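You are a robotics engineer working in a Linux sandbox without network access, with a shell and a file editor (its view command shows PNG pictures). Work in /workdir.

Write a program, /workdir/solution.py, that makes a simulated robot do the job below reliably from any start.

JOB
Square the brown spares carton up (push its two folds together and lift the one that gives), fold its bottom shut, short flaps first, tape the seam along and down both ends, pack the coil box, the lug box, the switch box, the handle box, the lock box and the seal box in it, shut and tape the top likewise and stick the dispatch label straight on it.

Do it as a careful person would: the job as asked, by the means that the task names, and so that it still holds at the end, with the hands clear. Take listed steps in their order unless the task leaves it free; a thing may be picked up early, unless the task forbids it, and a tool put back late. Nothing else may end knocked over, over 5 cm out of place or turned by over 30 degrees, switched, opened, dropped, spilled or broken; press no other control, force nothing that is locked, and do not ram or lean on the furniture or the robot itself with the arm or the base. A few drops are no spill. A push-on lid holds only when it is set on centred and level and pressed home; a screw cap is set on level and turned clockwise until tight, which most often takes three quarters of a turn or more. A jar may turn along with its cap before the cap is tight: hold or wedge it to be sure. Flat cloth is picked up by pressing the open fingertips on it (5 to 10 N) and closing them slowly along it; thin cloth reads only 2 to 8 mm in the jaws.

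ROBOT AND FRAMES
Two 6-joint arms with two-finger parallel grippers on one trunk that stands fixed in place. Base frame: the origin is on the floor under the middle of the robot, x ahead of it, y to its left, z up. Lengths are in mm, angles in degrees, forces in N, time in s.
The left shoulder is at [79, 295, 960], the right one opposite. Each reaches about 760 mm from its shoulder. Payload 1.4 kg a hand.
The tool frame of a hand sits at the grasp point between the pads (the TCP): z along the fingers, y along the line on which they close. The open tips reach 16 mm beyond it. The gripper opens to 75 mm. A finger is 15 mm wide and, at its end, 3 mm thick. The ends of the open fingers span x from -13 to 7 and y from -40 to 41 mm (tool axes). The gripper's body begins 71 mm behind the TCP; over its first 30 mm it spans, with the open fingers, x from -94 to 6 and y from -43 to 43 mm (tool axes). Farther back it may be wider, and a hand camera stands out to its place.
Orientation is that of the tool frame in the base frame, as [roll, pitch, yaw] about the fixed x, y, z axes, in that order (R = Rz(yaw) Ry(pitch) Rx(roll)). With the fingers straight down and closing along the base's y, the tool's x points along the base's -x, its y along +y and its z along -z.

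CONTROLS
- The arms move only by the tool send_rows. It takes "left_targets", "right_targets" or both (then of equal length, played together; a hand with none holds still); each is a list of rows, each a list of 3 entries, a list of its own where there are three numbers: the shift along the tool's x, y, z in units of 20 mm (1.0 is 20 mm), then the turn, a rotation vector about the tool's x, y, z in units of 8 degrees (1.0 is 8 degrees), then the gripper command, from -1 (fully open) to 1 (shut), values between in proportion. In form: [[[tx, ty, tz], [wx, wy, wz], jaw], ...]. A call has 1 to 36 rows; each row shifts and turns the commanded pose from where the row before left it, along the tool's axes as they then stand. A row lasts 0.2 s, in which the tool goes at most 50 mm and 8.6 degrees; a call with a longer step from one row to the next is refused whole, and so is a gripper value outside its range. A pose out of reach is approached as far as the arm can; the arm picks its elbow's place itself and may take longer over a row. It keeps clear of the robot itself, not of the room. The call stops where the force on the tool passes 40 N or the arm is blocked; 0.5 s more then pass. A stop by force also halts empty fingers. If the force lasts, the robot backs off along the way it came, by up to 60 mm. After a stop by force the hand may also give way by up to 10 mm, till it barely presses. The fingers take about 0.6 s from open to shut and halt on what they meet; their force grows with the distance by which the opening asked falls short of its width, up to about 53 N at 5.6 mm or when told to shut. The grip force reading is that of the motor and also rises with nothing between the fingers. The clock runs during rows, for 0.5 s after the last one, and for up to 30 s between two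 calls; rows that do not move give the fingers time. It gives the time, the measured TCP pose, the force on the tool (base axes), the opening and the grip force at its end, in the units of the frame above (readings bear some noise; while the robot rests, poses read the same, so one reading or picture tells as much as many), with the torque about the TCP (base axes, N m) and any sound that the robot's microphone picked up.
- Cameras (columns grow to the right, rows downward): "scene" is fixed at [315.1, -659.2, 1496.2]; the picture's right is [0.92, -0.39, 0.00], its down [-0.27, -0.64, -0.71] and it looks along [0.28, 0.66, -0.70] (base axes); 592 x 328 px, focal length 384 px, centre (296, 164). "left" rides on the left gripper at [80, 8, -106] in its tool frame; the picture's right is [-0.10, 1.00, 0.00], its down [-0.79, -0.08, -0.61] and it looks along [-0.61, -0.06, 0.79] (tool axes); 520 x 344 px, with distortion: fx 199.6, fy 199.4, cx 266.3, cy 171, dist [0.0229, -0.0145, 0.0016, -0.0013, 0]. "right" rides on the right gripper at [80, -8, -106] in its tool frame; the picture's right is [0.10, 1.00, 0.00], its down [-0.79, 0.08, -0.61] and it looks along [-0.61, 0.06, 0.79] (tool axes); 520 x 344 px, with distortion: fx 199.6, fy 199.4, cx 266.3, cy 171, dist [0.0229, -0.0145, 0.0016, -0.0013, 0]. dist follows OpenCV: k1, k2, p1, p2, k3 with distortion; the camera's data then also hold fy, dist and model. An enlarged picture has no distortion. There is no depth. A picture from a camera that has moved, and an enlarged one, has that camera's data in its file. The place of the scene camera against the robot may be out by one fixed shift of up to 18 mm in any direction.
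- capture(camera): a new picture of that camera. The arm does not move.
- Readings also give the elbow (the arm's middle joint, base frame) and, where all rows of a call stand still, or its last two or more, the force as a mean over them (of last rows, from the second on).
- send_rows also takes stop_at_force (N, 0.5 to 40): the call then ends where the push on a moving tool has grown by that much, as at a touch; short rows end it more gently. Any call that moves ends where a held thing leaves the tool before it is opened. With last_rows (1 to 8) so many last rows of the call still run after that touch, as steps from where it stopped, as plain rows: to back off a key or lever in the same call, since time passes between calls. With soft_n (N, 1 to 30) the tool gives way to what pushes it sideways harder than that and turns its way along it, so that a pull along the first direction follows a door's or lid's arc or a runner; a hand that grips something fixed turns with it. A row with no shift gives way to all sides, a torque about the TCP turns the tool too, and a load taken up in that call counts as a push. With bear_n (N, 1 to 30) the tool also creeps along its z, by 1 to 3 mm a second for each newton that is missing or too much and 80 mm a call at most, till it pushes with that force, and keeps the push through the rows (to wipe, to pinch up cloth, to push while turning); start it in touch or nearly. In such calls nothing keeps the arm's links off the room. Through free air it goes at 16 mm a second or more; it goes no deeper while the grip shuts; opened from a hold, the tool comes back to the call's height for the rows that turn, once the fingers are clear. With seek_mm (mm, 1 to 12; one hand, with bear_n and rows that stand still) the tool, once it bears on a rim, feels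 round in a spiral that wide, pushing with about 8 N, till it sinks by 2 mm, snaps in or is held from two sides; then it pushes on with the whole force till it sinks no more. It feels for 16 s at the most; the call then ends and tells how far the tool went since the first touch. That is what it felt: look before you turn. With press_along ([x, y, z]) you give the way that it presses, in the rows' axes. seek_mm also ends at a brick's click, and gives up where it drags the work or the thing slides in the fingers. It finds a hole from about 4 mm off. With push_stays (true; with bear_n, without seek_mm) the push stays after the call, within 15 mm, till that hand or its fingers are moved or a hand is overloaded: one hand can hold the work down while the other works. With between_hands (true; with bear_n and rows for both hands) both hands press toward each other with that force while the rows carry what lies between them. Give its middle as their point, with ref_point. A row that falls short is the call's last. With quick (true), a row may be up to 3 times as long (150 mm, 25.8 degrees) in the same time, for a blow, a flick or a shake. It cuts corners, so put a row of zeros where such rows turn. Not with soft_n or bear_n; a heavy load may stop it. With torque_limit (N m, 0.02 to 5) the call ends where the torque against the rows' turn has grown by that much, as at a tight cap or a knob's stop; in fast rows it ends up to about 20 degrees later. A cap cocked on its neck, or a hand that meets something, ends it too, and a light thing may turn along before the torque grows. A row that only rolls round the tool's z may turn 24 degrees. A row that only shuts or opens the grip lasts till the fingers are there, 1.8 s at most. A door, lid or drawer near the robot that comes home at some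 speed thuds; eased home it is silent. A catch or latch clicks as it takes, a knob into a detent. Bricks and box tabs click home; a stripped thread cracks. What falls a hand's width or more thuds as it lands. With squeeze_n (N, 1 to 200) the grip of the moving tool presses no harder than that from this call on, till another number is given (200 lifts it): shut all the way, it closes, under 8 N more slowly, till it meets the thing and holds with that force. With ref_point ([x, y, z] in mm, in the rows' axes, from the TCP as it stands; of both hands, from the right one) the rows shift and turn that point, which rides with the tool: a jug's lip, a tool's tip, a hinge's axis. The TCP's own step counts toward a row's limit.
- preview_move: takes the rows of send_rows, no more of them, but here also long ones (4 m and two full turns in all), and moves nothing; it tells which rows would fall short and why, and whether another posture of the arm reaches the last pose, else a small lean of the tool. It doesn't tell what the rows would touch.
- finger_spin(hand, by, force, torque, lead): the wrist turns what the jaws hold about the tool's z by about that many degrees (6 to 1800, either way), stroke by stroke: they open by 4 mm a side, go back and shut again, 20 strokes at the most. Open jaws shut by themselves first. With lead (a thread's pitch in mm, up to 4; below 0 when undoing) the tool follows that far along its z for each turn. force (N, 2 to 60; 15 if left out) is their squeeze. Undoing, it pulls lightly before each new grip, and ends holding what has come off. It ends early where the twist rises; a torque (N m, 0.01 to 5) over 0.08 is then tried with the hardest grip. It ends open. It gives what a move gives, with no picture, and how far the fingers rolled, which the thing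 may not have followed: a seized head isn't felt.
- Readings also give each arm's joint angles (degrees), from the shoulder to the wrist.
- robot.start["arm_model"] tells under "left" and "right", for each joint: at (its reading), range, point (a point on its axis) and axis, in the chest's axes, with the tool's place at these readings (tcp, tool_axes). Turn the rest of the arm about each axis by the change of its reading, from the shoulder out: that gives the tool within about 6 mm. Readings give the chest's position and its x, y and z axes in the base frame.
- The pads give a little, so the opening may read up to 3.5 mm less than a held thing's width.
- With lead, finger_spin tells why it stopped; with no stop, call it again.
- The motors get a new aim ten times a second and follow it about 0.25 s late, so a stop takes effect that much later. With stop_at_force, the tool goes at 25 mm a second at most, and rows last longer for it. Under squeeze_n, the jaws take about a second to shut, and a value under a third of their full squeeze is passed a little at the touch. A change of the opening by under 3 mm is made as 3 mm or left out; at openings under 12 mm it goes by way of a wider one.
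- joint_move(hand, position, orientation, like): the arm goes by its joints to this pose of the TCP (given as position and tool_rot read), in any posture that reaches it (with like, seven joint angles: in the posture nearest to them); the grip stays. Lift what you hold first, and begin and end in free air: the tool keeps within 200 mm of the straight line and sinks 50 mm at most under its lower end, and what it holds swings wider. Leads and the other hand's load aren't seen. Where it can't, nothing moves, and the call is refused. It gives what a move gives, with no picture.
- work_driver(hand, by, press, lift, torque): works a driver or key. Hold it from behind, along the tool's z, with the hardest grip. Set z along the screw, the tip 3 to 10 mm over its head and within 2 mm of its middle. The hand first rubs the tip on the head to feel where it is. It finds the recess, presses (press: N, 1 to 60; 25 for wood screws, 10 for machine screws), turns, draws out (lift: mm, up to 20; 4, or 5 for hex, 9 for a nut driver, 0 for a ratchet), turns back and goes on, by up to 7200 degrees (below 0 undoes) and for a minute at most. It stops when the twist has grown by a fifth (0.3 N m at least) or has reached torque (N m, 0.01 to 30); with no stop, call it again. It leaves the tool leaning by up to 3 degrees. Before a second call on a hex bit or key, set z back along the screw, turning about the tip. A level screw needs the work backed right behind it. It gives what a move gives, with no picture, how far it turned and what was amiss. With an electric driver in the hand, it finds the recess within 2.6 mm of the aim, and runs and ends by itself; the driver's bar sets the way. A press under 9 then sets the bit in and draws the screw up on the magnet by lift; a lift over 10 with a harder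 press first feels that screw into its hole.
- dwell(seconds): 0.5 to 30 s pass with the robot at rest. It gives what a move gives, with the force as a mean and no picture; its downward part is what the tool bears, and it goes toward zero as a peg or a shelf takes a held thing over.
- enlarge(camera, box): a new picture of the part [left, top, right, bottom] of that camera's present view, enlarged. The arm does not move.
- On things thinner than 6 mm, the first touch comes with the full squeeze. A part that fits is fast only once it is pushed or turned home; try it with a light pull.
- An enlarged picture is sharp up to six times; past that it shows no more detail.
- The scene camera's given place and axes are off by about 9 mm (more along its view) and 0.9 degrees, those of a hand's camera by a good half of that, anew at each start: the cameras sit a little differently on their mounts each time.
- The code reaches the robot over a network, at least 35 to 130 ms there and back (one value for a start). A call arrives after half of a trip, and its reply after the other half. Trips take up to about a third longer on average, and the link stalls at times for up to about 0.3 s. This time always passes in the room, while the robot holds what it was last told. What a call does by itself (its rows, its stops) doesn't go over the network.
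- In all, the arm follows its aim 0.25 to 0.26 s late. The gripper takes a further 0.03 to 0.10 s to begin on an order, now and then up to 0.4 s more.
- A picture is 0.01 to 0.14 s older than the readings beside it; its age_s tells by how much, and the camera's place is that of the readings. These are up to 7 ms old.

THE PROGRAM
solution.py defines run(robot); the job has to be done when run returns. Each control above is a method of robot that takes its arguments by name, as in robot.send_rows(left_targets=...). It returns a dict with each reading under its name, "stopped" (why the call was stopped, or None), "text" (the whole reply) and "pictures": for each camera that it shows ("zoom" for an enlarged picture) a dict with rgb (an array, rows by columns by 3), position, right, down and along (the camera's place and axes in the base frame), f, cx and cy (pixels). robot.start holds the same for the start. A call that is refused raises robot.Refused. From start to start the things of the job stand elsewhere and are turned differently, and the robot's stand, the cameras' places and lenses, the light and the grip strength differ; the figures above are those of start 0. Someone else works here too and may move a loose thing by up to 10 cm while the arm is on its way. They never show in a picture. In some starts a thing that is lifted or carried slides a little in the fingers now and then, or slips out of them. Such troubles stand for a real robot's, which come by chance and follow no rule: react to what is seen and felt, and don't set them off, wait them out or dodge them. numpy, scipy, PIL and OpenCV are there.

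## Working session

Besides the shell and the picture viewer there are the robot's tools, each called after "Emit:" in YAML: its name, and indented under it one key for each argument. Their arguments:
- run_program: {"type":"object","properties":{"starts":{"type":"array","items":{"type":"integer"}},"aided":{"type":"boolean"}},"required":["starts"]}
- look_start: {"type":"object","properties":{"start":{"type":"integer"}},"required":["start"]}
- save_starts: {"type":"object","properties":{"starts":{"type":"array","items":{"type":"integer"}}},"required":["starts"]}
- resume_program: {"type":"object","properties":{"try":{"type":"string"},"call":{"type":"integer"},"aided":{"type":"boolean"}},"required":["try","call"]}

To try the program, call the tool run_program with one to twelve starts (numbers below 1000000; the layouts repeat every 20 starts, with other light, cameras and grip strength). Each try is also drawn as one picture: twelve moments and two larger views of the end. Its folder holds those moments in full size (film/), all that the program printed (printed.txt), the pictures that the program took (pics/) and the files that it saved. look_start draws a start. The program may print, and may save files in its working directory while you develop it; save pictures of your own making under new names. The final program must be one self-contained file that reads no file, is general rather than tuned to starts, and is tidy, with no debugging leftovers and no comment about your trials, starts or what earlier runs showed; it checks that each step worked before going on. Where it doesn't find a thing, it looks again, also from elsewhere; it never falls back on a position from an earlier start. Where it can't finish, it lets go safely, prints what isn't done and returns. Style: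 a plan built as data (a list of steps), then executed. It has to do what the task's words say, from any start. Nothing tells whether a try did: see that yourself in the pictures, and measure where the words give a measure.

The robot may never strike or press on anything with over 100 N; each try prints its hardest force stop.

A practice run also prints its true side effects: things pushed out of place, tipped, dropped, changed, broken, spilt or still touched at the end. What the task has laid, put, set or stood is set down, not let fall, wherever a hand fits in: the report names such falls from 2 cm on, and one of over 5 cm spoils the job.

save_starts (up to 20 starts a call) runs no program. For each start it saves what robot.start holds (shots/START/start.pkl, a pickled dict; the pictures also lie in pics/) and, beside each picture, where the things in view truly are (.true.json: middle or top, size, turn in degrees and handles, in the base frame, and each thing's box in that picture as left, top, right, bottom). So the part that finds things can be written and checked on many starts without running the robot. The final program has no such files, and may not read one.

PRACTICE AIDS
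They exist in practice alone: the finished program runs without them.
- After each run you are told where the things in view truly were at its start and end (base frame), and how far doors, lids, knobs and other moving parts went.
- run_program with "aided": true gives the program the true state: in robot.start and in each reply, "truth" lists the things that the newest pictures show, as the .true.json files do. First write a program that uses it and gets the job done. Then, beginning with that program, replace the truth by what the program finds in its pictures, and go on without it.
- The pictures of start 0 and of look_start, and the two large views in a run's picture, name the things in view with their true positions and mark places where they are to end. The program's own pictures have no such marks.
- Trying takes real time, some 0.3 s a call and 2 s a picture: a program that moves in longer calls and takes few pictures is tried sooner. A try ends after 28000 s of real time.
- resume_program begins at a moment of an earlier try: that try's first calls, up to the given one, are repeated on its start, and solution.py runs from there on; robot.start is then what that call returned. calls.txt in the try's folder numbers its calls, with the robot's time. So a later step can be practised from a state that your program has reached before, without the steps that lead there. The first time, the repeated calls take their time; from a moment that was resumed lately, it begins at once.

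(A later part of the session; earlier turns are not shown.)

```bash
cd /workdir; dev/lg
```

```text
# /workdir/runs/041_start0
== 5 turn its bottom up 0
  3 #137 l(410,-16,890) e(-16,-10,-9) F(-2,2,-1) g60 r(430,-248,915) e(-2,16,2) F(1,-3,1) g0 lw=56 c(406,-113,800) -80 22
  6 #138 l(433,-36,918) e(-8,-25,19) F(0,1,0) g60 r(435,-238,926) e(-7,31,14) F(-2,1,-1) g0 lw=84 c(419,-126,742) -78 0
  9 #139 l(445,-37,919) e(-1,-25,56) F(1,-5,7) g59 r(443,-247,904) e(-3,24,27) F(-3,4,5) g0 bt=3 lw=81 c(419,-126,742) -78 0
  10 #140 l(450,12,879) e(4,-6,15) F(1,0,-1) g60 r(447,-289,899) e(1,12,22) F(1,-2,7) g0 lt=-1 lw=71 c(419,-126,742) -78 0
   seen (416,-156,-77) corner 66 lying (0,0,0,0) | true lw=65 c(419,-126,742) -78 0
   ok False cpu 1
```

```bash
cd /workdir; ls; ls dev dev/src; wc -l dev/src/*.py; cat dev/src/10_geometry.py
```

```text
dev
log.pkl
pics
runs
shots
solution.py
start0
dev:
L.py
b.py
ba0.py
ba1.py
dry.py
dry2.py
e1.py
e10.py
e11.py
e12.py
e13.py
e14.py
e15.py
e2.py
e3.py
e4.py
e5.py
e6.py
e7.py
e8.py
e9.py
ed.py
f1.py
g1.py
g2.py
go.py
kin.py
lay.py
lg
lib0.py
mk.sh
mont.py
ortho0.py
s1.py
src
tail.py
why.py

dev/src:
10_geometry.py
20_arm.py
25_things.py
30_camera.py
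35_finding.py
37_calibration.py
40_job.py
50_boxes.py
60_carton.py
90_plan.py
  140 dev/src/10_geometry.py
  309 dev/src/20_arm.py
  159 dev/src/25_things.py
  137 dev/src/30_camera.py
  138 dev/src/35_finding.py
  144 dev/src/37_calibration.py
  176 dev/src/40_job.py
  144 dev/src/50_boxes.py
  258 dev/src/60_carton.py
   23 dev/src/90_plan.py
 1628 total
"""Erect a flat carton, pack six boxes in it, tape it shut and label it.

Lengths are in mm, angles in degrees, forces in N and torques in N m, in the base frame unless told otherwise.
The job is the list PLAN at the end of this file; run() works through it and checks every step.
"""
import itertools
from copy import copy
from dataclasses import dataclass, field, replace
from typing import Callable, NamedTuple

import cv2
import numpy as np
from scipy.spatial.transform import Rotation

X, Y, Z = np.eye(3)
ZERO = np.zeros(3)
TABLE = 740.0


class Trouble(Exception):
    """Something did not go as planned."""


# ---------------------------------------------------------------------------------------------------- geometry

def vec(*values):
    return np.array(values, float)


def norm(v):
    return np.linalg.norm(v, axis=-1)


def unit(v):
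    return v / norm(v)[..., None]


def dot(a, b):
    return np.sum(a * b, axis=-1)


def cos(angle):
    return np.cos(np.radians(angle))


def sin(angle):
    return np.sin(np.radians(angle))


def atan(y, x):
    return np.degrees(np.arctan2(y, x))


def wrap(angle, period=360):
    return (angle + period / 2) % period - period / 2


def spin(axis, angle):
    """Rotation matrices about a unit axis; the angle may be an array."""
    angle = np.asarray(angle, float)[..., None, None]
    return cos(angle) * np.eye(3) + sin(angle) * np.cross(np.eye(3), axis) + (1 - cos(angle)) * np.outer(axis, axis)


def from_rotvec(v):
    return Rotation.from_rotvec(v, degrees=True).as_matrix()


def to_rotvec(R):
    return Rotation.from_matrix(R).as_rotvec(degrees=True)


def fingers(heading=0.0, lean=0.0, roll=0.0):
    """Tool axes: the fingertips lean from straight down towards `heading`; at roll 0 the camera trails them."""
    return spin(Z, heading) @ spin(Y, -np.asarray(lean)) @ spin(Z, roll) @ np.diag([-1.0, 1.0, -1.0])


def grid(*axes):
    """Every combination of the given values, as one flat array for each of them."""
    return [values.ravel() for values in np.meshgrid(*axes, indexing='ij')]


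class Pose(NamedTuple):
    """A rigid frame, or an array of them. Called with local points, it gives their places."""
    p: np.ndarray = ZERO
    R: np.ndarray = np.eye(3)

    def __call__(self, points):
        return self.p + (self.R @ np.asarray(points, float)[..., None])[..., 0]

    def __matmul__(self, other):
        return Pose(self(other.p), self.R @ other.R)

    def inverse(self):
        return Pose(-self.p @ self.R, self.R.T)

    def local(self, points):
        return (points - self.p) @ self.R

    def shifted(self, shift):
        return Pose(self.p + shift, self.R)

    def towards(self, other, share):
        turn = from_rotvec(to_rotvec(self.R.T @ other.R) * share)
        return Pose(self.p + (other.p - self.p) * share, self.R @ turn)

    def distance(self, other):
        """How far another pose is: (length, angle)."""
        return vec(norm(other.p - self.p), norm(to_rotvec(self.R.T @ other.R)))


class Block(NamedTuple):
    """A cuboid: its middle frame and half its sizes."""
    pose: Pose
    half: np.ndarray

    @staticmethod
    def between(low, high, frame=Pose()):
        low, high = vec(*low), vec(*high)
        return Block(frame @ Pose((low + high) / 2), abs(high - low) / 2)

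    def corners(self):
        return self.pose(self.half * list(itertools.product((-1, 1), repeat=3)))

    def distance(self, points):
        over = abs(self.pose.local(points)) - self.half
        return norm(np.maximum(over, 0)) + np.minimum(over.max(axis=-1), 0)


def clearance(balls, blocks):
    """The least distance between sets of balls (x, y, z, radius) and some blocks."""
    gaps = [(block.distance(balls[..., :3]) - balls[..., 3]).min(axis=-1) for block in blocks]
    return np.min(gaps, axis=0)


def separation(balls, others):
    """The least distance between two sets of balls."""
    a, b = balls[..., :, None, :], others[..., None, :, :]
    return (norm(a[..., :3] - b[..., :3]) - a[..., 3] - b[..., 3]).min(axis=(-2, -1))
```

```bash
cd /workdir; cat dev/src/20_arm.py
```

```text
# -------------------------------------------------------------------------------------------------------- arms

JOINT_LOW = vec(-148, -88, 20, -88, -88, -118)
JOINT_HIGH = vec(148, 118, 175, 88, 88, 118)
JOINT_AXES = (Z, Y, Y, Y, -X, Z)
JOINT_SHIFTS = (ZERO, 20 * X, 264 * Z, vec(-60, 0, 245), 74 * Z, ZERO)
JOINT_GIVE = np.degrees(1 / vec(80, 80, 80, 10, 10, 10))    # degrees that a joint yields for each N m
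FLEX = 0.055    # how far the links bend besides, as a share of that
LINK_WEIGHTS = ((1, 132 * Z, 14.4), (2, vec(-30, 0, 122), 9.6), (3, 59 * Z, 4.6), (5, 67 * Z, 9.8))
WRIST_TO_TCP = vec(44, 0, 166.3)
TIP = vec(-3, 0, 16)    # the middle of the fingers' ends, in the tool frame
OPEN = 75.0

# Balls (x, y, z, radius) that cover the links, the gripper's body with its camera, and one finger.
LINK_BALLS = {1: [(0, 0, 90, 38), (0, 0, 170, 38), (0, 0, 264, 55)],
              2: [(-55, 0, 20, 46), (-60, 0, 90, 35), (-60, 0, 140, 34), (-60, 0, 190, 35), (-60, 0, 245, 45)],
              3: [(0, 0, 74, 36), (-68, 0, 74, 41), (-38, 0, 34, 32)]}
HAND_BALLS = [(-44, 0, -125, 33), (-78, 0, -116, 18), (8, 0, -120, 10), (32, 0, -117, 10), (56, 0, -115, 11),
              (83, 0, -112, 22)] + [(x, y, -86, 19) for x in (-10, -44, -78) for y in (-27, 0, 27)]
FINGER_BALLS = [(2, 1, 11, 5), (-9, 1, 11, 5), (-2, 2, -4, 8), (-15, 2, -8, 8), (-4, 6, -24, 11), (-25, 5, -27, 10),
                (-7, 13, -48, 15), (-36, 10, -46, 13), (-7, 17, -64, 14), (-58, 12, -58, 13), (-82, 13, -65, 13)]
FINGER_ENDS = 12    # so many of an arm's balls, from the first, cover the ends of its fingers


def placed(frame, balls):
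    """Local balls as they lie in a frame, or in each of an array of frames."""
    balls = np.asarray(balls, float)
    centres = frame.p[..., None, :] + balls[:, :3] @ np.swapaxes(frame.R, -1, -2)
    return np.concatenate([centres, np.broadcast_to(balls[:, 3:], centres.shape[:-1] + (1,))], axis=-1)


class Aim(NamedTuple):
    """Where a tool is truly to be, and the force and torque that it is to exert there."""
    pose: Pose
    force: np.ndarray = ZERO
    torque: np.ndarray = ZERO

    @staticmethod
    def at(point, R, force=ZERO, part=TIP):
        """The aim that brings a part of the tool, by default its tip, to a point and pushes with it."""
        lever = R @ part
        return Aim(Pose(point - lever, R), force, np.cross(lever, force) / 1000)

    @staticmethod
    def against(point, R, direction, force=0.0):
        """The aim that touches a point with the edge of the tip that leads in a direction, and pushes that way."""
        return Aim.at(point, R, force * direction, TIP + vec(9, 3, 0) * np.clip(direction @ R / 0.15, -1, 1))

    def relaxed(self):
        return Aim(self.pose)

    def shifted(self, shift):
        return self._replace(pose=self.pose.shifted(shift))

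    def towards(self, other, share):
        return Aim(self.pose.towards(other.pose, share), self.force + (other.force - self.force) * share,
                   self.torque + (other.torque - self.torque) * share)


class Load(NamedTuple):
    """What a hand carries: balls that cover it, its weight and its centre of mass, in the tool frame."""
    balls: tuple = ()
    weight: float = 0.0
    centre: np.ndarray = ZERO


class Arm:
    """Kinematics and state of one arm. Joint angles are the links' true ones unless they are called `motor`."""

    def __init__(self, name):
        self.name = name
        self.side = 1 if name == 'left' else -1
        self.base = vec(60, 300 * self.side, 960)
        self.offset = np.zeros(6)    # true less motor angles, found by the calibration
        self.flex = FLEX
        self.shift = ZERO            # true less given place of the base
        self.mount = Pose()          # the camera in the tool frame
        self.trim = np.zeros(6)      # added to the command to make up for friction
        self.load = Load()
        self.gap = OPEN
        self.aim = self.command = self.reading = None

    def frames(self, q):
        frame, frames = Pose(self.base + self.shift), []
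        for joint in range(6):
            frame = frame @ Pose(JOINT_SHIFTS[joint], spin(JOINT_AXES[joint], q[..., joint]))
            frames.append(frame)
        return frames

    def tool(self, q):
        return self.frames(q)[-1] @ Pose(WRIST_TO_TCP)

    def solve(self, pose):
        """Joint angles for a pose; out of reach, the elbow comes out beyond its range."""
        wrist = pose(-WRIST_TO_TCP) - self.base - self.shift
        yaw = atan(wrist[..., 1], wrist[..., 0])
        ahead, across = np.moveaxis(spin(Z, yaw)[..., :2], -1, 0)
        x, z = pose.R[..., 0], pose.R[..., 2]
        pitch = wrap(atan(dot(z, ahead), z[..., 2]) - 150) + 150
        out, up = dot(wrist, ahead) - 20 - 74 * sin(pitch), wrist[..., 2] - 74 * cos(pitch)
        fore = norm(JOINT_SHIFTS[3])
        bend = np.degrees(np.arccos(np.clip((out ** 2 + up ** 2 - 264 ** 2 - fore ** 2) / (2 * 264 * fore), -1, 1)))
        shoulder = atan(out, up) - atan(fore * sin(bend), 264 + fore * cos(bend))
        elbow = bend + atan(60, 245)
        level = ahead * cos(pitch)[..., None] - Z * sin(pitch)[..., None]
        return np.stack([yaw, shoulder, elbow, pitch - shoulder - elbow,
                         np.degrees(np.arcsin(np.clip(dot(z, across), -1, 1))),
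                         atan(dot(x, np.cross(z, level)), dot(x, level))], axis=-1)

    @staticmethod
    def margin(q):
        """How far the joints are from the ends of their ranges."""
        return np.minimum(q - JOINT_LOW, JOINT_HIGH - q).min(axis=-1)

    def balls(self, q, gap=None, load=None):
        """Balls that cover the arm, its hand and its load."""
        gap = self.gap if gap is None else gap
        frames = self.frames(q)
        hand = [(x, side * (y + gap / 2), z, r) for x, y, z, r in FINGER_BALLS for side in (-1, 1)]
        hand += HAND_BALLS + list((load or self.load).balls)
        links = [placed(frames[link], balls) for link, balls in LINK_BALLS.items()]
        return np.concatenate([placed(frames[-1] @ Pose(WRIST_TO_TCP), hand)] + links, axis=-2)

    def efforts(self, q, force=ZERO, torque=ZERO):
        """The joint torques that bear the arm itself, and those that bear its load and exert a wrench."""
        frames = self.frames(q)
        tool = frames[-1] @ Pose(WRIST_TO_TCP)
        axes = np.array([frame.R @ axis for frame, axis in zip(frames, JOINT_AXES)])
        origins = np.array([frame.p for frame in frames])

        def torques(point, push):
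            return dot(axes, np.cross(point - origins, push)) / 1000

        own = sum(torques(frames[link](centre), weight * Z) * (np.arange(6) <= link)
                  for link, centre, weight in LINK_WEIGHTS)
        return own, torques(tool.p, force) + axes @ torque + torques(tool(self.load.centre), self.load.weight * Z)

    def true_joints(self, motor, force=ZERO, torque=ZERO):
        return motor + self.offset - self.flex * JOINT_GIVE * sum(self.efforts(motor, force, torque))

    def command_for(self, aim):
        """The pose to command so that the soft joints come to rest at an aim."""
        q = self.solve(aim.pose)
        own, extra = self.efforts(q, aim.force, aim.torque)
        motor = q - self.offset + JOINT_GIVE * (self.flex * (own + extra) + extra) + self.trim
        if self.margin(q) < -1:
            raise Trouble(f'a place is out of reach of the {self.name} hand')
        return self.tool(np.clip(motor, JOINT_LOW, JOINT_HIGH)).shifted(-self.shift)

    @property
    def motor(self):
        return self.solve(self.reading.shifted(self.shift))

    @property
    def q(self):
        return self.true_joints(self.motor, self.aim.force, self.aim.torque)

    @property
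    def pose(self):
        return self.tool(self.q)

    def is_at(self, aim):
        return (self.aim.pose.distance(aim.pose) < 1).all()


# ------------------------------------------------------------------------------------------------------ motion

ROW_LIMIT = vec(48, 8.3)    # length and angle of one row
ROWS_PER_CALL = 36


class Rig:
    """Moves the two arms."""

    def __init__(self, robot):
        self.robot = robot
        self.left, self.right = self.arms = Arm('left'), Arm('right')
        self.reply = None
        self.sounds = []
        self.note(robot.start)
        for arm in self.arms:
            self.resume(arm)

    def note(self, reply):
        self.reply = reply
        if reply.get('heard'):
            self.sounds.append(str(reply['heard']))
        for arm in self.arms:
            turn = Rotation.from_euler('xyz', reply[f'{arm.name}_tool_rot'], degrees=True)
            arm.reading = Pose(vec(*reply[f'{arm.name}_position']), turn.as_matrix())

    @staticmethod
    def resume(arm):
        """Take up from where the arm is, as the robot does after a stop."""
        arm.command, arm.trim = arm.reading, np.zeros(6)
        arm.aim = Aim(arm.tool(arm.true_joints(arm.motor)))

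    def opening(self, arm):
        return self.reply[f'{arm.name}_finger_gap']

    def send(self, commands, **options):
        """Play equally long lists of commanded poses, one list for each arm that moves."""
        for first in range(0, max(map(len, commands.values())), ROWS_PER_CALL):
            targets = {}
            for arm, poses in commands.items():
                rows = targets[f'{arm.name}_targets'] = []
                for pose in poses[first:first + ROWS_PER_CALL]:
                    step, arm.command = arm.command.inverse() @ pose, pose
                    rows.append([(step.p / 20).tolist(), (to_rotvec(step.R) / 8).tolist(), 1 - 2 * arm.gap / OPEN])
            self.note(self.robot.send_rows(**targets, **options))
            fault = self.reply['stopped'] or next((key for key in self.reply if 'out of reach' in key), None)
            if fault:
                for arm in commands:
                    self.resume(arm)
                raise Trouble(fault)

    def move(self, paths, speed=30, **options):
        """Take each arm straight through its list of aims, in step with the other, at `speed` mm a row."""
        pace = vec(speed, min(speed / 3, 8))
        commands = {arm: [arm.command] for arm in paths}
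        stations = {arm: [arm.aim] + list(path) for arm, path in paths.items()}
        for leg in range(max(map(len, paths.values()))):
            ends = {arm: (aims[min(leg, len(aims) - 1)], aims[min(leg + 1, len(aims) - 1)])
                    for arm, aims in stations.items()}
            rows = max(max(arm.command_for(a).distance(arm.command_for(b)) / pace) for arm, (a, b) in ends.items())
            for share in np.linspace(0, 1, int(rows) + 2)[1:]:
                poses = {arm: arm.command_for(a.towards(b, share)) for arm, (a, b) in ends.items()}
                self.append_rows(commands, poses)
        for arm, aims in stations.items():
            arm.aim = aims[-1]
        self.send({arm: poses[1:] for arm, poses in commands.items()}, **options)

    @staticmethod
    def append_rows(commands, poses):
        """Extend the commands to the given poses in as many rows as the row limit calls for."""
        rows = int(max((commands[arm][-1].distance(pose) / ROW_LIMIT).max() for arm, pose in poses.items())) + 1
        for arm, pose in poses.items():
            last = commands[arm][-1]
            commands[arm] += [last.towards(pose, row / rows) for row in range(1, rows + 1)]

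    def settle(self, *arms):
        """In free air, make up for what friction has left between the hands and their aims."""
        for _ in range(3):
            off = [arm for arm in arms if (arm.pose.distance(arm.aim.pose) > (1.5, 1.0)).any()]
            if not off:
                return
            for arm in off:
                arm.trim = np.clip(arm.trim + 0.8 * (arm.solve(arm.aim.pose) - arm.q), -2, 2)
            self.move({arm: [arm.aim] for arm in off})

    def grip(self, arm, gap, squeeze=200):
        """Open or shut the jaws; gives the opening that they reach."""
        arm.gap = float(gap)
        self.send({arm: [arm.command] * 3}, squeeze_n=squeeze)
        return self.opening(arm)

    def wait(self, seconds):
        self.note(self.robot.dwell(seconds=seconds))

    def other(self, arm):
        return self.right if arm is self.left else self.left

    def route(self, arm, goal, blocks):
        """Joint angles that lead to a goal clear of the blocks and of the other arm."""
        start, other = arm.solve(arm.aim.pose), self.other(arm).balls(self.other(arm).q)

        def room(q):
            balls = arm.balls(q)
            return np.minimum(clearance(balls, blocks), separation(balls, other) - 25)

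        def sampled(corners):
            return np.concatenate([np.linspace(a, b, int(abs(b - a).max() / 3) + 2)[1:]
                                   for a, b in zip(corners, corners[1:])])

        def raised(q, share):
            return q + share * (vec(q[0], -25, 95, 60, 0, q[5]) - q)

        shares = sorted(itertools.product((0, 0.2, 0.45, 0.7, 1), repeat=2), key=sum)
        detours = [[raised(start, a), raised(goal, b)] for a, b in shares]
        scatter = np.random.default_rng(0).normal(0, 25, (60, 6))
        detours += [[np.clip(raised((start + goal) / 2, 0.5) + d, JOINT_LOW + 5, JOINT_HIGH - 5)] for d in scatter]
        at_start, at_goal = room(start), room(goal)
        for wanted in (30, 12, 3):
            for detour in detours:
                path = sampled([start, *detour, goal])
                near_ends = np.minimum(at_start + 0.5 * abs(path - start).max(axis=1),
                                       at_goal + 0.5 * abs(path - goal).max(axis=1))
                if (room(path) >= np.minimum(wanted, near_ends - 4)).all():
                    return path
        raise Trouble(f'no free way for the {arm.name} arm')

    def swing(self, arm, goal, blocks, speed=45):
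        """Go through free air to a pose or to joint angles."""
        goal = arm.solve(goal) if isinstance(goal, Pose) else goal
        if arm.margin(goal) < -1:
            raise Trouble(f'a place is out of reach of the {arm.name} hand')
        if abs(goal - arm.solve(arm.aim.pose)).max() < 0.1:
            return
        arm.trim = np.zeros(6)
        commands = {arm: [arm.command]}
        poses = [arm.command_for(Aim(arm.tool(q))) for q in self.route(arm, goal, blocks)]
        for pose, following in zip(poses, poses[1:]):
            if (commands[arm][-1].distance(following) > ROW_LIMIT * speed / 48).any():
                self.append_rows(commands, {arm: pose})
        self.append_rows(commands, {arm: poses[-1]})
        arm.aim = Aim(arm.tool(goal))
        self.send({arm: commands[arm][1:] + poses[-1:]})
```

```bash
cd /workdir; cat dev/src/25_things.py dev/src/40_job.py
```

```text
# ------------------------------------------------------------------------------------------------------ things

LENGTH, WIDTH, BOARD, FLAP, SLOT = 220.0, 150.0, 3.5, 76.0, 2.5    # the carton; length and width are inner ones
LONG_HINGE, SHORT_HINGE = 50.5, 47.0                              # from the carton's middle to the flaps' creases
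WALLS = ('front', 'right', 'back', 'left')
BOXES = {'coil': ('yellow', (52, 70, 38)), 'lug': ('green', (46, 66, 34)), 'switch': ('blue', (40, 58, 30)),
         'handle': ('red', (36, 74, 28)), 'lock': ('orange', (42, 50, 26)), 'seal': ('purple', (34, 48, 24))}
LABEL_SIZE = vec(76, 114, 1)
FEEDER_SIZE = vec(120, 118, 75)
ROLL_RADIUS, ROLLER_RADIUS, TAPE_WIDTH = 53.0, 12.0, 48.0
ROLLER = vec(104, -60, 0)    # in the tape gun's frame, whose origin is the middle of the roll


@dataclass(frozen=True)
class Thing:
    """Something that stands on the table."""
    x: float = 0.0
    y: float = 0.0
    yaw: float = 0.0

    @property
    def foot(self):
        return Pose(vec(self.x, self.y, TABLE), spin(Z, self.yaw))

    def blocks(self):
        raise NotImplementedError

    def solids(self):
        """Convex sets of points that together give its silhouette."""
        return [block.corners() for block in self.blocks()]

    def room(self, blocks):
        """How far its corners and its middle are from some blocks."""
        points = np.concatenate(self.solids() + [[self.foot.p]])
        return min(block.distance(points).min() for block in blocks)

    def moved_to(self, x, y, yaw):
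        return replace(self, x=x, y=y, yaw=yaw)

    def is_near(self, other, length, angle):
        return bool((self.foot.distance(other.foot) < (length, angle)).all())


@dataclass(frozen=True)
class Cuboid(Thing):
    size: tuple = ()
    raised: float = 0.0

    @property
    def middle(self):
        return self.foot.shifted((self.raised + self.size[2] / 2) * Z)

    def blocks(self):
        return [Block(self.middle, vec(*self.size) / 2)]


@dataclass(frozen=True)
class Card(Thing):
    """The instruction card, by the middle of its lower edge."""

    def blocks(self):
        return [Block.between((0, -210, 0), (6, 210, 328), self.foot @ Pose(R=spin(Y, 36)))]


@dataclass(frozen=True)
class Gun(Thing):
    """The tape gun lying on its side: x from the handle towards the roller."""

    @property
    def middle(self):
        return self.foot.shifted(29 * Z)

    @staticmethod
    def parts(frame):
        """The handle, the head and the roll."""
        spans = [((-191, -41, -14), (-63, -13, 14)), ((50, -72, -29), (116, -25, 29)),
                 ((-53, -34, -29), (53, 34, 29)), ((-34, -53, -29), (34, 53, 29))]
        return [Block.between(low, high, frame) for low, high in spans]

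    @staticmethod
    def outline(frame):
        turn, z = grid(np.arange(0, 360, 15), (-TAPE_WIDTH / 2, TAPE_WIDTH / 2))
        return [frame(np.column_stack([ROLL_RADIUS * cos(turn), ROLL_RADIUS * sin(turn), z])), Gun.parts(frame)[0].corners()]

    def blocks(self):
        return self.parts(self.middle)

    def solids(self):
        return self.outline(self.middle)


@dataclass(frozen=True)
class Carton(Thing):
    """The carton, by its middle. Its x runs along the long walls and its z towards the end that is worked on.

    That end faces up, or the robot while the carton lies on its front wall. Its flaps' angles go by their
    walls' names, from 0 (in line with the wall) to 90 (shut); `lower` is the angle of the other end's flaps.
    """
    corner: float = 2.0    # the angle between front and left wall
    lying: bool = True
    lower: float = 0.0
    front: float = 0.0
    right: float = 0.0
    back: float = 0.0
    left: float = 0.0

    @property
    def middle(self):
        if self.lying:
            return self.foot @ Pose((BOARD + WIDTH / 2 * sin(self.corner)) * Z, spin(X, 90))
        return self.foot.shifted((LONG_HINGE + max(FLAP * cos(self.lower), BOARD / 2)) * Z)

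    @property
    def lid(self):
        """The middle of the outer face that the shut long flaps make."""
        return self.middle @ Pose((LONG_HINGE + BOARD / 2) * Z)

    def bent(self, corner):
        """The lying carton with its walls at another angle and its front wall where it was."""
        x, y, _ = self.foot(WIDTH / 2 * (cos(corner) - cos(self.corner)) * X)
        return replace(self, x=x, y=y, corner=corner)

    def wall(self, name):
        """A wall's frame in the carton's (y inward), half its length and half its height."""
        side = WIDTH * vec(cos(self.corner), sin(self.corner), 0)
        flip = spin(Z, 180 * (name in ('back', 'left')))
        if name in ('front', 'back'):
            return Pose(flip @ -side / 2, flip) @ Pose(-BOARD / 2 * Y), LENGTH / 2, LONG_HINGE
        return Pose(flip @ X * LENGTH / 2, flip @ spin(Z, self.corner)) @ Pose(-BOARD / 2 * Y), WIDTH / 2, SHORT_HINGE

    def flap(self, name, angle):
        """An upper flap's frame: on its crease, y inward and z along the flap."""
        frame, _, hinge = self.wall(name)
        return self.middle @ frame @ Pose(hinge * Z, spin(X, -angle))

    def blocks(self, middle=None):
        middle, blocks = middle or self.middle, []
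        for name in WALLS:
            frame, half, hinge = self.wall(name)
            frame = middle @ frame
            blocks.append(Block(frame, vec(half, BOARD / 2, hinge)))
            for height, angle in ((hinge, getattr(self, name)), (-hinge, 180 - self.lower)):
                flap = frame @ Pose(height * Z, spin(X, -angle)) @ Pose(FLAP / 2 * Z)
                blocks.append(Block(flap, vec(half - SLOT, BOARD / 2, FLAP / 2)))
        return blocks


def flat_outline():
    """The outer edges of a flat carton's upper face, anticlockwise, in the frame of its foot."""
    end, fold = (LENGTH + WIDTH) / 2, (WIDTH - LENGTH) / 2
    short, long = SHORT_HINGE + FLAP, LONG_HINGE + FLAP
    half = [((end, 0), (end, SHORT_HINGE)), ((end - SLOT, LONG_HINGE), (end - SLOT, long)),
            ((end - SLOT, long), (fold + SLOT, long)), ((fold - SLOT, short), (SLOT - end, short)),
            ((SLOT - end, short), (SLOT - end, LONG_HINGE)), ((-end, SHORT_HINGE), (-end, 0))]
    edges = np.concatenate([half, np.array(half)[:, ::-1] * (1, -1)])
    height = 2 * BOARD + (np.minimum(edges[..., :1], fold) + end) * sin(Carton.corner)
    return np.concatenate([edges, height], axis=-1)


# --------------------------------------------------------------------------------------------------- workplace

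# Joint angles of the right arm; the left one mirrors them.
REST = vec(20, -20, 100, 70, 0, 0)
SURVEY = np.array([(-25, 10, 90, 80, 0, 0), (-35, 42, 55, 78, 10, 70), (-15, 22, 95, 45, 45, 95),
                   (0, -15, 125, 20, 15, 40), (10, 45, 45, 82, -5, 5), (25, 40, 60, 65, -35, -80),
                   (15, 10, 120, 0, -35, -100), REST])


def mirrored(arm, q):
    return q * vec(-arm.side, 1, 1, 1, -arm.side, -arm.side)


class Way(NamedTuple):
    """One of the ways in which an arm could go through a manoeuvre."""
    arm: Arm
    aims: list
    gap: float = 0.0
    cost: float = 0.0
    note: object = None

    def joints(self):
        return self.arm.solve(Pose(*map(np.array, zip(*(aim.pose for aim in self.aims)))))


class Job:
    """The robot and all that it knows about its workplace."""

    def __init__(self, robot):
        self.rig = Rig(robot)
        self.left, self.right = self.arms = self.rig.arms
        self.cameras = Cameras(self.rig)
        self.edge, self.left_end, self.right_end = 200.0, 2000.0, -2000.0
        self.things = {}     # what stands on the table, by name
        self.packed = {}     # the boxes in the carton
        self.site = None     # x and y of the place where the carton is worked on
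        self.gun_place = self.flat_place = None
        self.wall_bend = 140 # how far the walls are bent in order to come back square
        self.attempt = 0     # how often the present step has failed

    @property
    def carton(self):
        return self.things['carton']

    def update_carton(self, **changes):
        self.things['carton'] = replace(self.carton, **changes)

    @property
    def table(self):
        return Block.between((self.edge - 10, -2000, 0), (2000, 2000, TABLE if self.things else TABLE + 90))

    def obstacles(self, *but):
        wall = Block.between((0, self.right_end - 200, 0), (2000, self.right_end, 2000))
        return [wall] + [block for name, thing in self.things.items() if name not in but for block in thing.blocks()]

    def swing(self, arm, goal, speed=45):
        self.rig.swing(arm, goal, self.obstacles() + [self.table], speed)

    def rest(self, *arms):
        """Take the arms out of the way, to where their cameras overlook the table."""
        for arm in arms or self.arms:
            self.swing(arm, mirrored(arm, REST))

    def look(self, thing, margin=60, cameras=None):
        """Close-ups of a thing and its surroundings from the scene's camera (None) and the hands'."""
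        points, margin = np.concatenate(thing.solids()), vec(margin, margin, 0)
        around = Block.between(points.min(axis=0) - margin, points.max(axis=0) + margin)
        views = [self.cameras.close_up(camera, around) for camera in cameras or (None, *self.arms)]
        if not any(views):
            raise Trouble('no camera faces the work')
        return [view for view in views if view]

    def rate(self, way, touching=(), scenes=None):
        """How easy a way is, from 0 (at a joint's limit or grazing something) to 1.

        The fingers may touch the table and the things named in `touching`, but the rest of the arm may not.
        Where these things move, `scenes` gives their blocks for each aim.
        """
        q = way.joints()
        ease = min((way.arm.margin(q).min() - 3) / 10, 1)
        if ease < 0:
            return ease
        balls = way.arm.balls(q, way.gap)
        body = way.arm.balls(q, way.gap, Load())[:, FINGER_ENDS:]
        room = [clearance(balls, self.obstacles(*touching)).min() - 3, clearance(body, [self.table]).min()]
        if scenes:
            room += [clearance(part, blocks) for part, blocks in zip(body, scenes)]
        else:
            room += [clearance(body, self.things[name].blocks()).min() for name in touching]
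        return min(ease, min(room) / 15)

    def choose(self, ways, touching=(), scenes=None):
        """The best of some ways, while the other arm stays where it is."""
        best, best_score = None, -np.inf
        for way in sorted(ways, key=lambda way: way.cost):
            if 1 - way.cost <= best_score:
                break
            ease, other = self.rate(way, touching, scenes), self.rig.other(way.arm)
            if ease > 0:
                ease = min(ease, apart(way.arm.balls(way.joints(), way.gap), other.balls(other.q)))
            if ease > 0 and ease - way.cost > best_score:
                best, best_score = way, ease - way.cost
        return best

    def choose_pair(self, ways, touching=(), scenes=None):
        """The best ways for the left and the right arm to go through together."""
        rated = sorted(((self.rate(way, touching, scenes), way) for way in ways), key=lambda pair: pair[1].cost - pair[0])
        sides = [[(ease, way) for ease, way in rated if way.arm is arm and ease > 0][:30] for arm in self.arms]
        sides = [[(ease, way, way.arm.balls(way.joints(), way.gap)) for ease, way in side] for side in sides]
        best, best_score = None, -np.inf
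        for (ease_a, a, balls_a), (ease_b, b, balls_b) in itertools.product(*sides):
            eases = ease_a, ease_b, apart(balls_a, balls_b)
            score = min(eases) + sum(eases) / 3 - a.cost - b.cost
            if min(eases) > 0 and score > best_score:
                best, best_score = (a, b), score
        return best

    def begin(self, *ways):
        """Go through free air to the ways' first aims."""
        for way in ways:
            if not way.arm.load.balls:
                way.arm.gap = way.gap
            self.swing(way.arm, way.aims[0].pose)
        self.rig.settle(*(way.arm for way in ways))

    def follow(self, ways, first, last=None, speed=12):
        """Go through a part of the ways' aims, given as for a slice."""
        self.rig.move({way.arm: way.aims[first:last] for way in ways}, speed)


def apart(balls, others):
    """How well two arms keep out of each other's way, up to 1."""
    return min((separation(balls, others).min() - 15) / 30, 1)


def needed(found, what):
    if found is None:
        raise Trouble(f'there is no way to {what}')
    return found


def bearing(arm, point):
    """The heading from an arm's base to a point."""
    return atan(point[1] - arm.base[1], point[0] - arm.base[0])


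def survey(job):
    """Look around, calibrate arms and cameras, and find everything."""
    views, job.things = [], {}
    for arm in job.arms:
        arm.gap = 0
        for q in SURVEY + np.random.default_rng(job.attempt).normal(0, 2 * job.attempt, SURVEY.shape):
            job.swing(arm, mirrored(arm, np.clip(q, JOINT_LOW + 5, JOINT_HIGH - 5)))
            views.append(job.cameras.take(arm))
    views.append(job.cameras.take())
    size = np.tile(views[-1].shape[::-1], 2)
    views += [job.cameras.take(box=vec(x, y, x + 0.45, y + 0.45) * size) for x in (0.15, 0.5) for y in (0.1, 0.5)]
    calibration = Calibration(job.cameras, views)
    calibration.refine((0.12, 0.08, 0.05, 0.03, 0.02, 0.012, 0.008, 0.006, 0.005, 0.005))
    job.cameras.find_casts(views)
    if calibration.refine((0.02, 0.012, 0.008, 0.005, 0.005, 0.005), find_flat_carton(views)) > 0.002:
        raise Trouble('the pictures do not agree with each other')
    job.edge, job.left_end, job.right_end = find_table(views)
    feeder, label = find_feeder(views, job.edge)
    job.things = {'carton': find_flat_carton(views), 'card': find_card(views, job.edge), 'gun': find_gun(views),
                  'feeder': feeder, 'label': label}
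    job.gun_place = job.things['gun']
    note_boxes(job, views)
    job.site = job.edge + 105, -145.0
    job.flat_place = choose_flat_place(job)


def all_found(job):
    return all(name in job.things for name in BOXES)
```

```bash
cd /workdir; cat dev/src/60_carton.py dev/src/90_plan.py
```

```text
# ------------------------------------------------------------------------------------------ erecting the carton

ACROSS, ASLANT = -90.0, -35.0    # the carton's yaw for most of the work, and for taping
CREASE_TIME = 12                 # seconds for which a crease is held to make it set


def see_carton(job, guesses=(), **steps):
    """Look at the carton from rest and fit its place and the named angles, from the best first guess on."""
    job.rest()
    evidence = Evidence(job.look(job.carton, 70), 'carton', 'table pale dark')
    carton = evidence.fit([job.carton, *guesses], x=12, y=12, yaw=4, **steps)
    if evidence.support(carton) < 0.8:
        raise Trouble('the carton is not where it should be')
    job.things['carton'] = carton
    return carton


def choose_flat_place(job):
    """A place near the work site where both hands can get at the flat carton's folds."""
    trial = copy(job)
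    trial.things = {name: thing for name, thing in job.things.items() if name not in BOXES}

    def merit(place):
        trial.things['carton'] = place
        ways = list(opening_ways(trial, 0))
        ease = min(max(trial.rate(way, ['carton']) - way.cost for way in ways if way.arm is arm) for arm in job.arms)
        return ease - norm(vec(place.x, place.y + WIDTH / 2) - job.site) / 200

    return max((Carton(job.edge + x, y, ACROSS) for x in range(80, 190, 25) for y in range(-230, -130, 20)), key=merit)


def slide_ways(start, goal):
    """Ways to draw the flat carton over the table with a fingertip of each hand."""
    feet = [start.foot.towards(goal.foot, share) for share in np.linspace(0, 1, 4)]

    def ways(arm):
        for along, near, lean in itertools.product((60, 100, 140), (-20, -95), (10, 25, 40, 55)):
            spot = vec(-arm.side * along - 25, near, 2 * BOARD)
            R = start.foot.R.T @ fingers(bearing(arm, start.foot(spot)), lean)
            drag = (goal.foot(spot) - start.foot(spot)) / (norm(goal.foot(spot) - start.foot(spot)) + 5)
            touch, end = (Aim.against(foot(spot), foot.R @ R, -Z, 7) for foot in (feet[0], feet[-1]))
            part = touch.pose.local(start.foot(spot))
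            stroke = [Aim.at(foot(spot), foot.R @ R, 5.5 * drag - 7 * Z, part) for foot in feet]
            aims = [touch.relaxed().shifted(50 * Z), touch.relaxed(), touch, *stroke, end, end.relaxed(),
                    end.relaxed().shifted(50 * Z)]
            yield Way(arm, aims, cost=lean / 150 - along / 400)
    return ways


def slide_flat(job):
    ways = slide_ways(see_carton(job), job.flat_place)
    pair = needed(job.choose_pair([*ways(job.left), *ways(job.right)], ['carton']), 'slide the carton')
    job.begin(*pair)
    job.follow(pair, 1, speed=14)
    job.things['carton'] = job.flat_place


def flat_in_place(job):
    return see_carton(job).is_near(job.flat_place, 15, 5)


def wedge_ways(job, pushes):
    """Ways for the left fingertips to lie on the table against the left fold and meet some pushes there."""
    carton, inward = job.carton, job.carton.foot.R[:, 0]
    crease = carton.foot((-WIDTH / 2 * cos(carton.corner) - LENGTH / 2 - 2, 0, 2))
    for toe in (0, 12, 25):
        R = fingers(carton.yaw + toe, 45, 90)
        aims = [Aim.at(crease - 20 * inward + 35 * Z, R), Aim.at(crease - 15 * inward, R), Aim.at(crease, R, -1 * Z)]
        yield Way(job.left, aims + [Aim.at(crease, R, push * inward - (3 + push / 4) * Z) for push in pushes], cost=toe / 100)


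def opening_ways(job, force):
    """Ways to hold the left fold while the right one is pushed towards it and lifted.

    The push only opens the carton if it meets the lower layer on the left and the upper one on the right,
    so the right fingers lean back a little.
    """
    carton, along = job.carton, job.carton.foot.R[:, 0]
    stages = [(2, 10), (9, 12), (9, force), (14, 20), (20, 12), (40, 7), (60, 5), (80, 4), (98, 4)]    # angle, push
    if carton.corner > 9:
        stages = [(carton.corner, 1)] + [stage for stage in stages if stage[0] > carton.corner + 5]
    yield from wedge_ways(job, [push for _, push in stages])
    pivot = carton.foot((LENGTH / 2 - WIDTH / 2 * cos(carton.corner)) * X)
    tips = [pivot + (WIDTH * cos(angle) + 5 + 6 * sin(angle)) * along + max(0.85 * WIDTH * sin(angle) - 3, 1) * Z
            for angle, _ in stages]
    for lean in (0, 10, 20):
        R = spin(along, lean) @ fingers(carton.yaw + 180, -4, -90)
        part = TIP + 9 * min(lean, 1) * X
        aims = [Aim.at(tips[0] + shift, R, part=part) for shift in (20 * along + 35 * Z, 20 * along, ZERO)]
        aims += [Aim.at(tip, R, -push * along, part) for tip, (_, push) in zip(tips, stages)]
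        yield Way(job.right, aims, cost=lean / 100)


def open_up(job):
    if job.attempt and job.carton.corner < 9 and not flat_in_place(job):
        slide_flat(job)
        see_carton(job)
    pair = needed(job.choose_pair(opening_ways(job, min(25 + 3 * job.attempt, 32)), ['carton']), 'reach both folds')
    job.begin(*pair)
    job.follow(pair, 1, speed=9)
    job.rig.wait(CREASE_TIME)
    left, right = (way.aims for way in pair)
    aside = right[-3].relaxed().shifted(60 * job.carton.foot.R[:, 0])
    job.rig.move({job.right: [right[-2], right[-3].relaxed(), aside], job.left: [left[2], left[2], left[0]]}, 12)
    job.things['carton'] = job.carton.bent(60)


def opened(job):
    return see_carton(job, [job.carton.bent(corner) for corner in (2, 20, 40, 80)], corner=8).corner > 38


def bending_ways(job, angles):
    """Ways to lay the side of the right fingers on the raised fold and lead the walls through some angles."""
    carton, along = job.carton, job.carton.foot.R[:, 0]
    pivot = carton.foot((LENGTH / 2 - WIDTH / 2 * cos(carton.corner) + 2, 0, BOARD + 2))
    folds = [pivot + WIDTH * (cos(angle) * along + sin(angle) * Z) for angle in angles]
    pushes = np.interp(angles, (50, 90, 115, 140), (4, 1.5, 0, -1.5))
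    for toe in (0, 15, 30):
        R, side = fingers(carton.yaw + toe, 38, 90), vec(-5, 9, -6)
        aims = [Aim.at(fold, R, -5 * Z - push * along, side) for fold, push in zip(folds, pushes)]
        first, last = aims[0].relaxed(), aims[-1].relaxed()
        yield Way(job.right, [first.shifted(25 * (along + Z)), first, *aims[:-1], last, last.shifted(30 * (along + Z))],
                  cost=toe / 100)


def overbend(job):
    """Lean the walls past upright, so that they spring back square."""
    carton = job.carton
    wedge = job.choose(wedge_ways(job, [2]), ['carton']) if carton.corner < 75 else None
    if wedge:
        job.begin(wedge)
        job.follow([wedge], 1)
    angles = [*np.linspace(carton.corner, 92, 3), 115, job.wall_bend, 115, 90]
    scenes = [carton.bent(angle).blocks() for angle in angles[:1] * 2 + angles + angles[-1:]]
    way = needed(job.choose(bending_ways(job, angles), ['carton'], scenes), 'reach the top of the carton')
    job.begin(way)
    job.follow([way], 1, 5, speed=9)
    job.things['carton'] = carton.bent(90)
    if wedge:
        job.follow([wedge], 0, 1)
        job.rest(job.left)
    job.follow([way], 5, 7, speed=9)
    job.rig.wait(CREASE_TIME)
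    job.follow([way], 7, speed=9)


def square(job):
    short = 90 - see_carton(job, corner=6).corner
    job.wall_bend = min(job.wall_bend + short, 152)
    return abs(short) < 4


# ---------------------------------------------------------------------------------- turning and folding the carton

def carry_ways(job, poses, squeeze):
    """Ways to squeeze the carton by its end walls and take its middle through some poses.

    The open left hand turns with the carton; the shut right one is the pivot that it turns on.
    """
    def way(arm, turns, gap, cost):
        aims = [Aim.against(pose(-arm.side * (LENGTH / 2 + BOARD) * X), R, arm.side * pose.R[:, 0], squeeze)
                for pose, R in zip(poses, turns)]
        first, last = aims[0].relaxed(), aims[-1].relaxed()
        before, after = (-arm.side * pose.R[:, 0] for pose in (poses[0], poses[-1]))
        return Way(arm, [first.shifted(30 * before), first, *aims, last, last.shifted(30 * after)], gap, cost)

    for phase, cone in itertools.product(range(0, 360, 15), (0, -12, 12, -24, 24, -35, 35)):
        own = spin(X, phase) @ spin(Y, 90 + cone)
        yield way(job.left, [pose.R @ own for pose in poses], 60, abs(cone) / 200)
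    slant = np.array([atan(pose.R[1, 0], pose.R[0, 0]) for pose in poses]) - ACROSS
    inward = -np.array([pose.R[:, 0] for pose in poses])
    for toe, more, lean, side in itertools.product((0, 20, 40, 55), (0, 0.3, 0.6, 1, 1.3), (25, 38, 50, 65), (1, -1)):
        z = fingers(90 + slant - toe - more * slant, lean)[..., 2]
        if dot(z, inward).max() < 0.64:    # the side of a finger holds on card, the outer edge of its end slips
            x = side * unit(np.cross(inward, z))
            yield way(job.right, np.stack([x, np.cross(z, x), z], axis=-1), 0, 0.64 - dot(z, inward).min())


def carry(job, end, lift):
    """Lift the carton between the hands and set it down with its middle at the pose `end`."""
    start = job.carton.middle
    height = max(start.p[2], end.p[2]) + lift
    aloft = [start.towards(end, share) for share in np.linspace(0, 1, 5)]
    poses = [start] + [pose.shifted((height - pose.p[2]) * Z) for pose in aloft] + [end]
    scenes = [job.carton.blocks(pose) for pose in [start] * 2 + poses + [end] * 2]
    pair = needed(job.choose_pair(carry_ways(job, poses, 8), ['carton'], scenes), 'take the carton by its ends')
    job.begin(*pair)
    job.follow(pair, 1, speed=10)


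def stand_up(job):
    """Turn the end that faces the robot up."""
    goal = replace(job.carton.moved_to(*job.site, ACROSS), lying=False)
    carry(job, goal.middle, TABLE + 162 - max(goal.middle.p[2], job.carton.middle.p[2]))
    job.things['carton'] = goal


def standing(job):
    return not see_carton(job, [replace(job.carton, lying=True)], corner=4).lying


def turn_aslant(job):
    goal = job.carton.moved_to(job.site[0] - 10, job.site[1], ASLANT)
    carry(job, goal.middle, 15)
    job.things['carton'] = goal


def aslant(job):
    return abs(see_carton(job, [replace(job.carton, yaw=yaw) for yaw in range(-90, -20, 15)]).yaw - ASLANT) < 10


def fold_ways(job, flaps, angles, reach, torque):
    """Ways to push two opposite flaps over with a fingertip each, `reach` from their creases."""
    for (arm, name), toe, lean, roll, straighten in itertools.product(
            zip(job.arms, flaps), range(-75, 76, 25), (25, 38, 50, 62), (0, -45, 45, -90, 90), (0, 28)):
        upright = job.carton.flap(name, 0).R
        start, aims = fingers(atan(upright[1, 1], upright[0, 1]) + toe, lean, roll), []
        for angle in angles:
            flap = job.carton.flap(name, angle)
            R = spin(upright[:, 0], -straighten * angle / angles[-1]) @ start
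            force = torque * 1000 / reach * min((angle - angles[0]) / 70, 1)
            aims.append(Aim.against(flap((0, -BOARD / 2, reach)), R, flap.R[:, 1], force))
        clear = aims[0].shifted(-25 * job.carton.flap(name, angles[0]).R[:, 1])
        yield Way(arm, [clear] + aims, cost=abs(toe) / 300 + abs(lean - 50) / 200)


def fold(job, flaps, angle, reach, torque):
    """Fold two opposite flaps over together and hold them there till their creases have set."""
    angles = np.linspace(min(getattr(job.carton, name) for name in flaps), angle, 6)
    scenes = [replace(job.carton, **dict.fromkeys(flaps, each)).blocks() for each in (angles[0], *angles)]
    pair = needed(job.choose_pair(fold_ways(job, flaps, angles, reach, torque), ['carton'], scenes), 'reach the flaps')
    job.begin(*pair)
    job.follow(pair, 1, speed=7)
    job.rig.wait(CREASE_TIME)
    springs_to = np.flatnonzero(angles > 0.5 * angle)[0]
    back = {way.arm: [aim.relaxed() for aim in way.aims[-2:springs_to:-1]] for way in pair}
    job.rig.move({arm: aims + [aims[-1].shifted(-45 * aims[-1].pose.R[:, 2])] for arm, aims in back.items()}, 9)
    job.update_carton(**dict.fromkeys(flaps, 0.6 * angle))


def fold_short(job):
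    fold(job, ('left', 'right'), 144, 55, 0.2)


def short_folded(job):
    carton = see_carton(job, left=20, right=20)
    return min(carton.left, carton.right) > 60


def fold_long(job):
    fold(job, ('back', 'front'), 90, 48, 0.42)


def long_folded(job):
    carton = see_carton(job, front=16, back=16)
    return min(carton.front, carton.back) > 42


# ---------------------------------------------------------------------------------------------------- the plan

class Step(NamedTuple):
    name: str
    act: Callable
    done: Callable    # looks or feels whether the step has worked
    args: tuple = ()
    tries: int = 4


PLAN = [
    Step('find everything', survey, all_found),
    Step('make room', make_room, room_made),
    Step('slide the flat carton into reach', slide_flat, flat_in_place),
    Step('push the folds together', open_up, opened),
    Step('square the carton up', overbend, square),
    Step('turn its bottom up', stand_up, standing),
    Step('fold the short bottom flaps', fold_short, short_folded),
    Step('turn the carton', turn_aslant, aslant),
    Step('fold the long bottom flaps', fold_long, long_folded),
]
```

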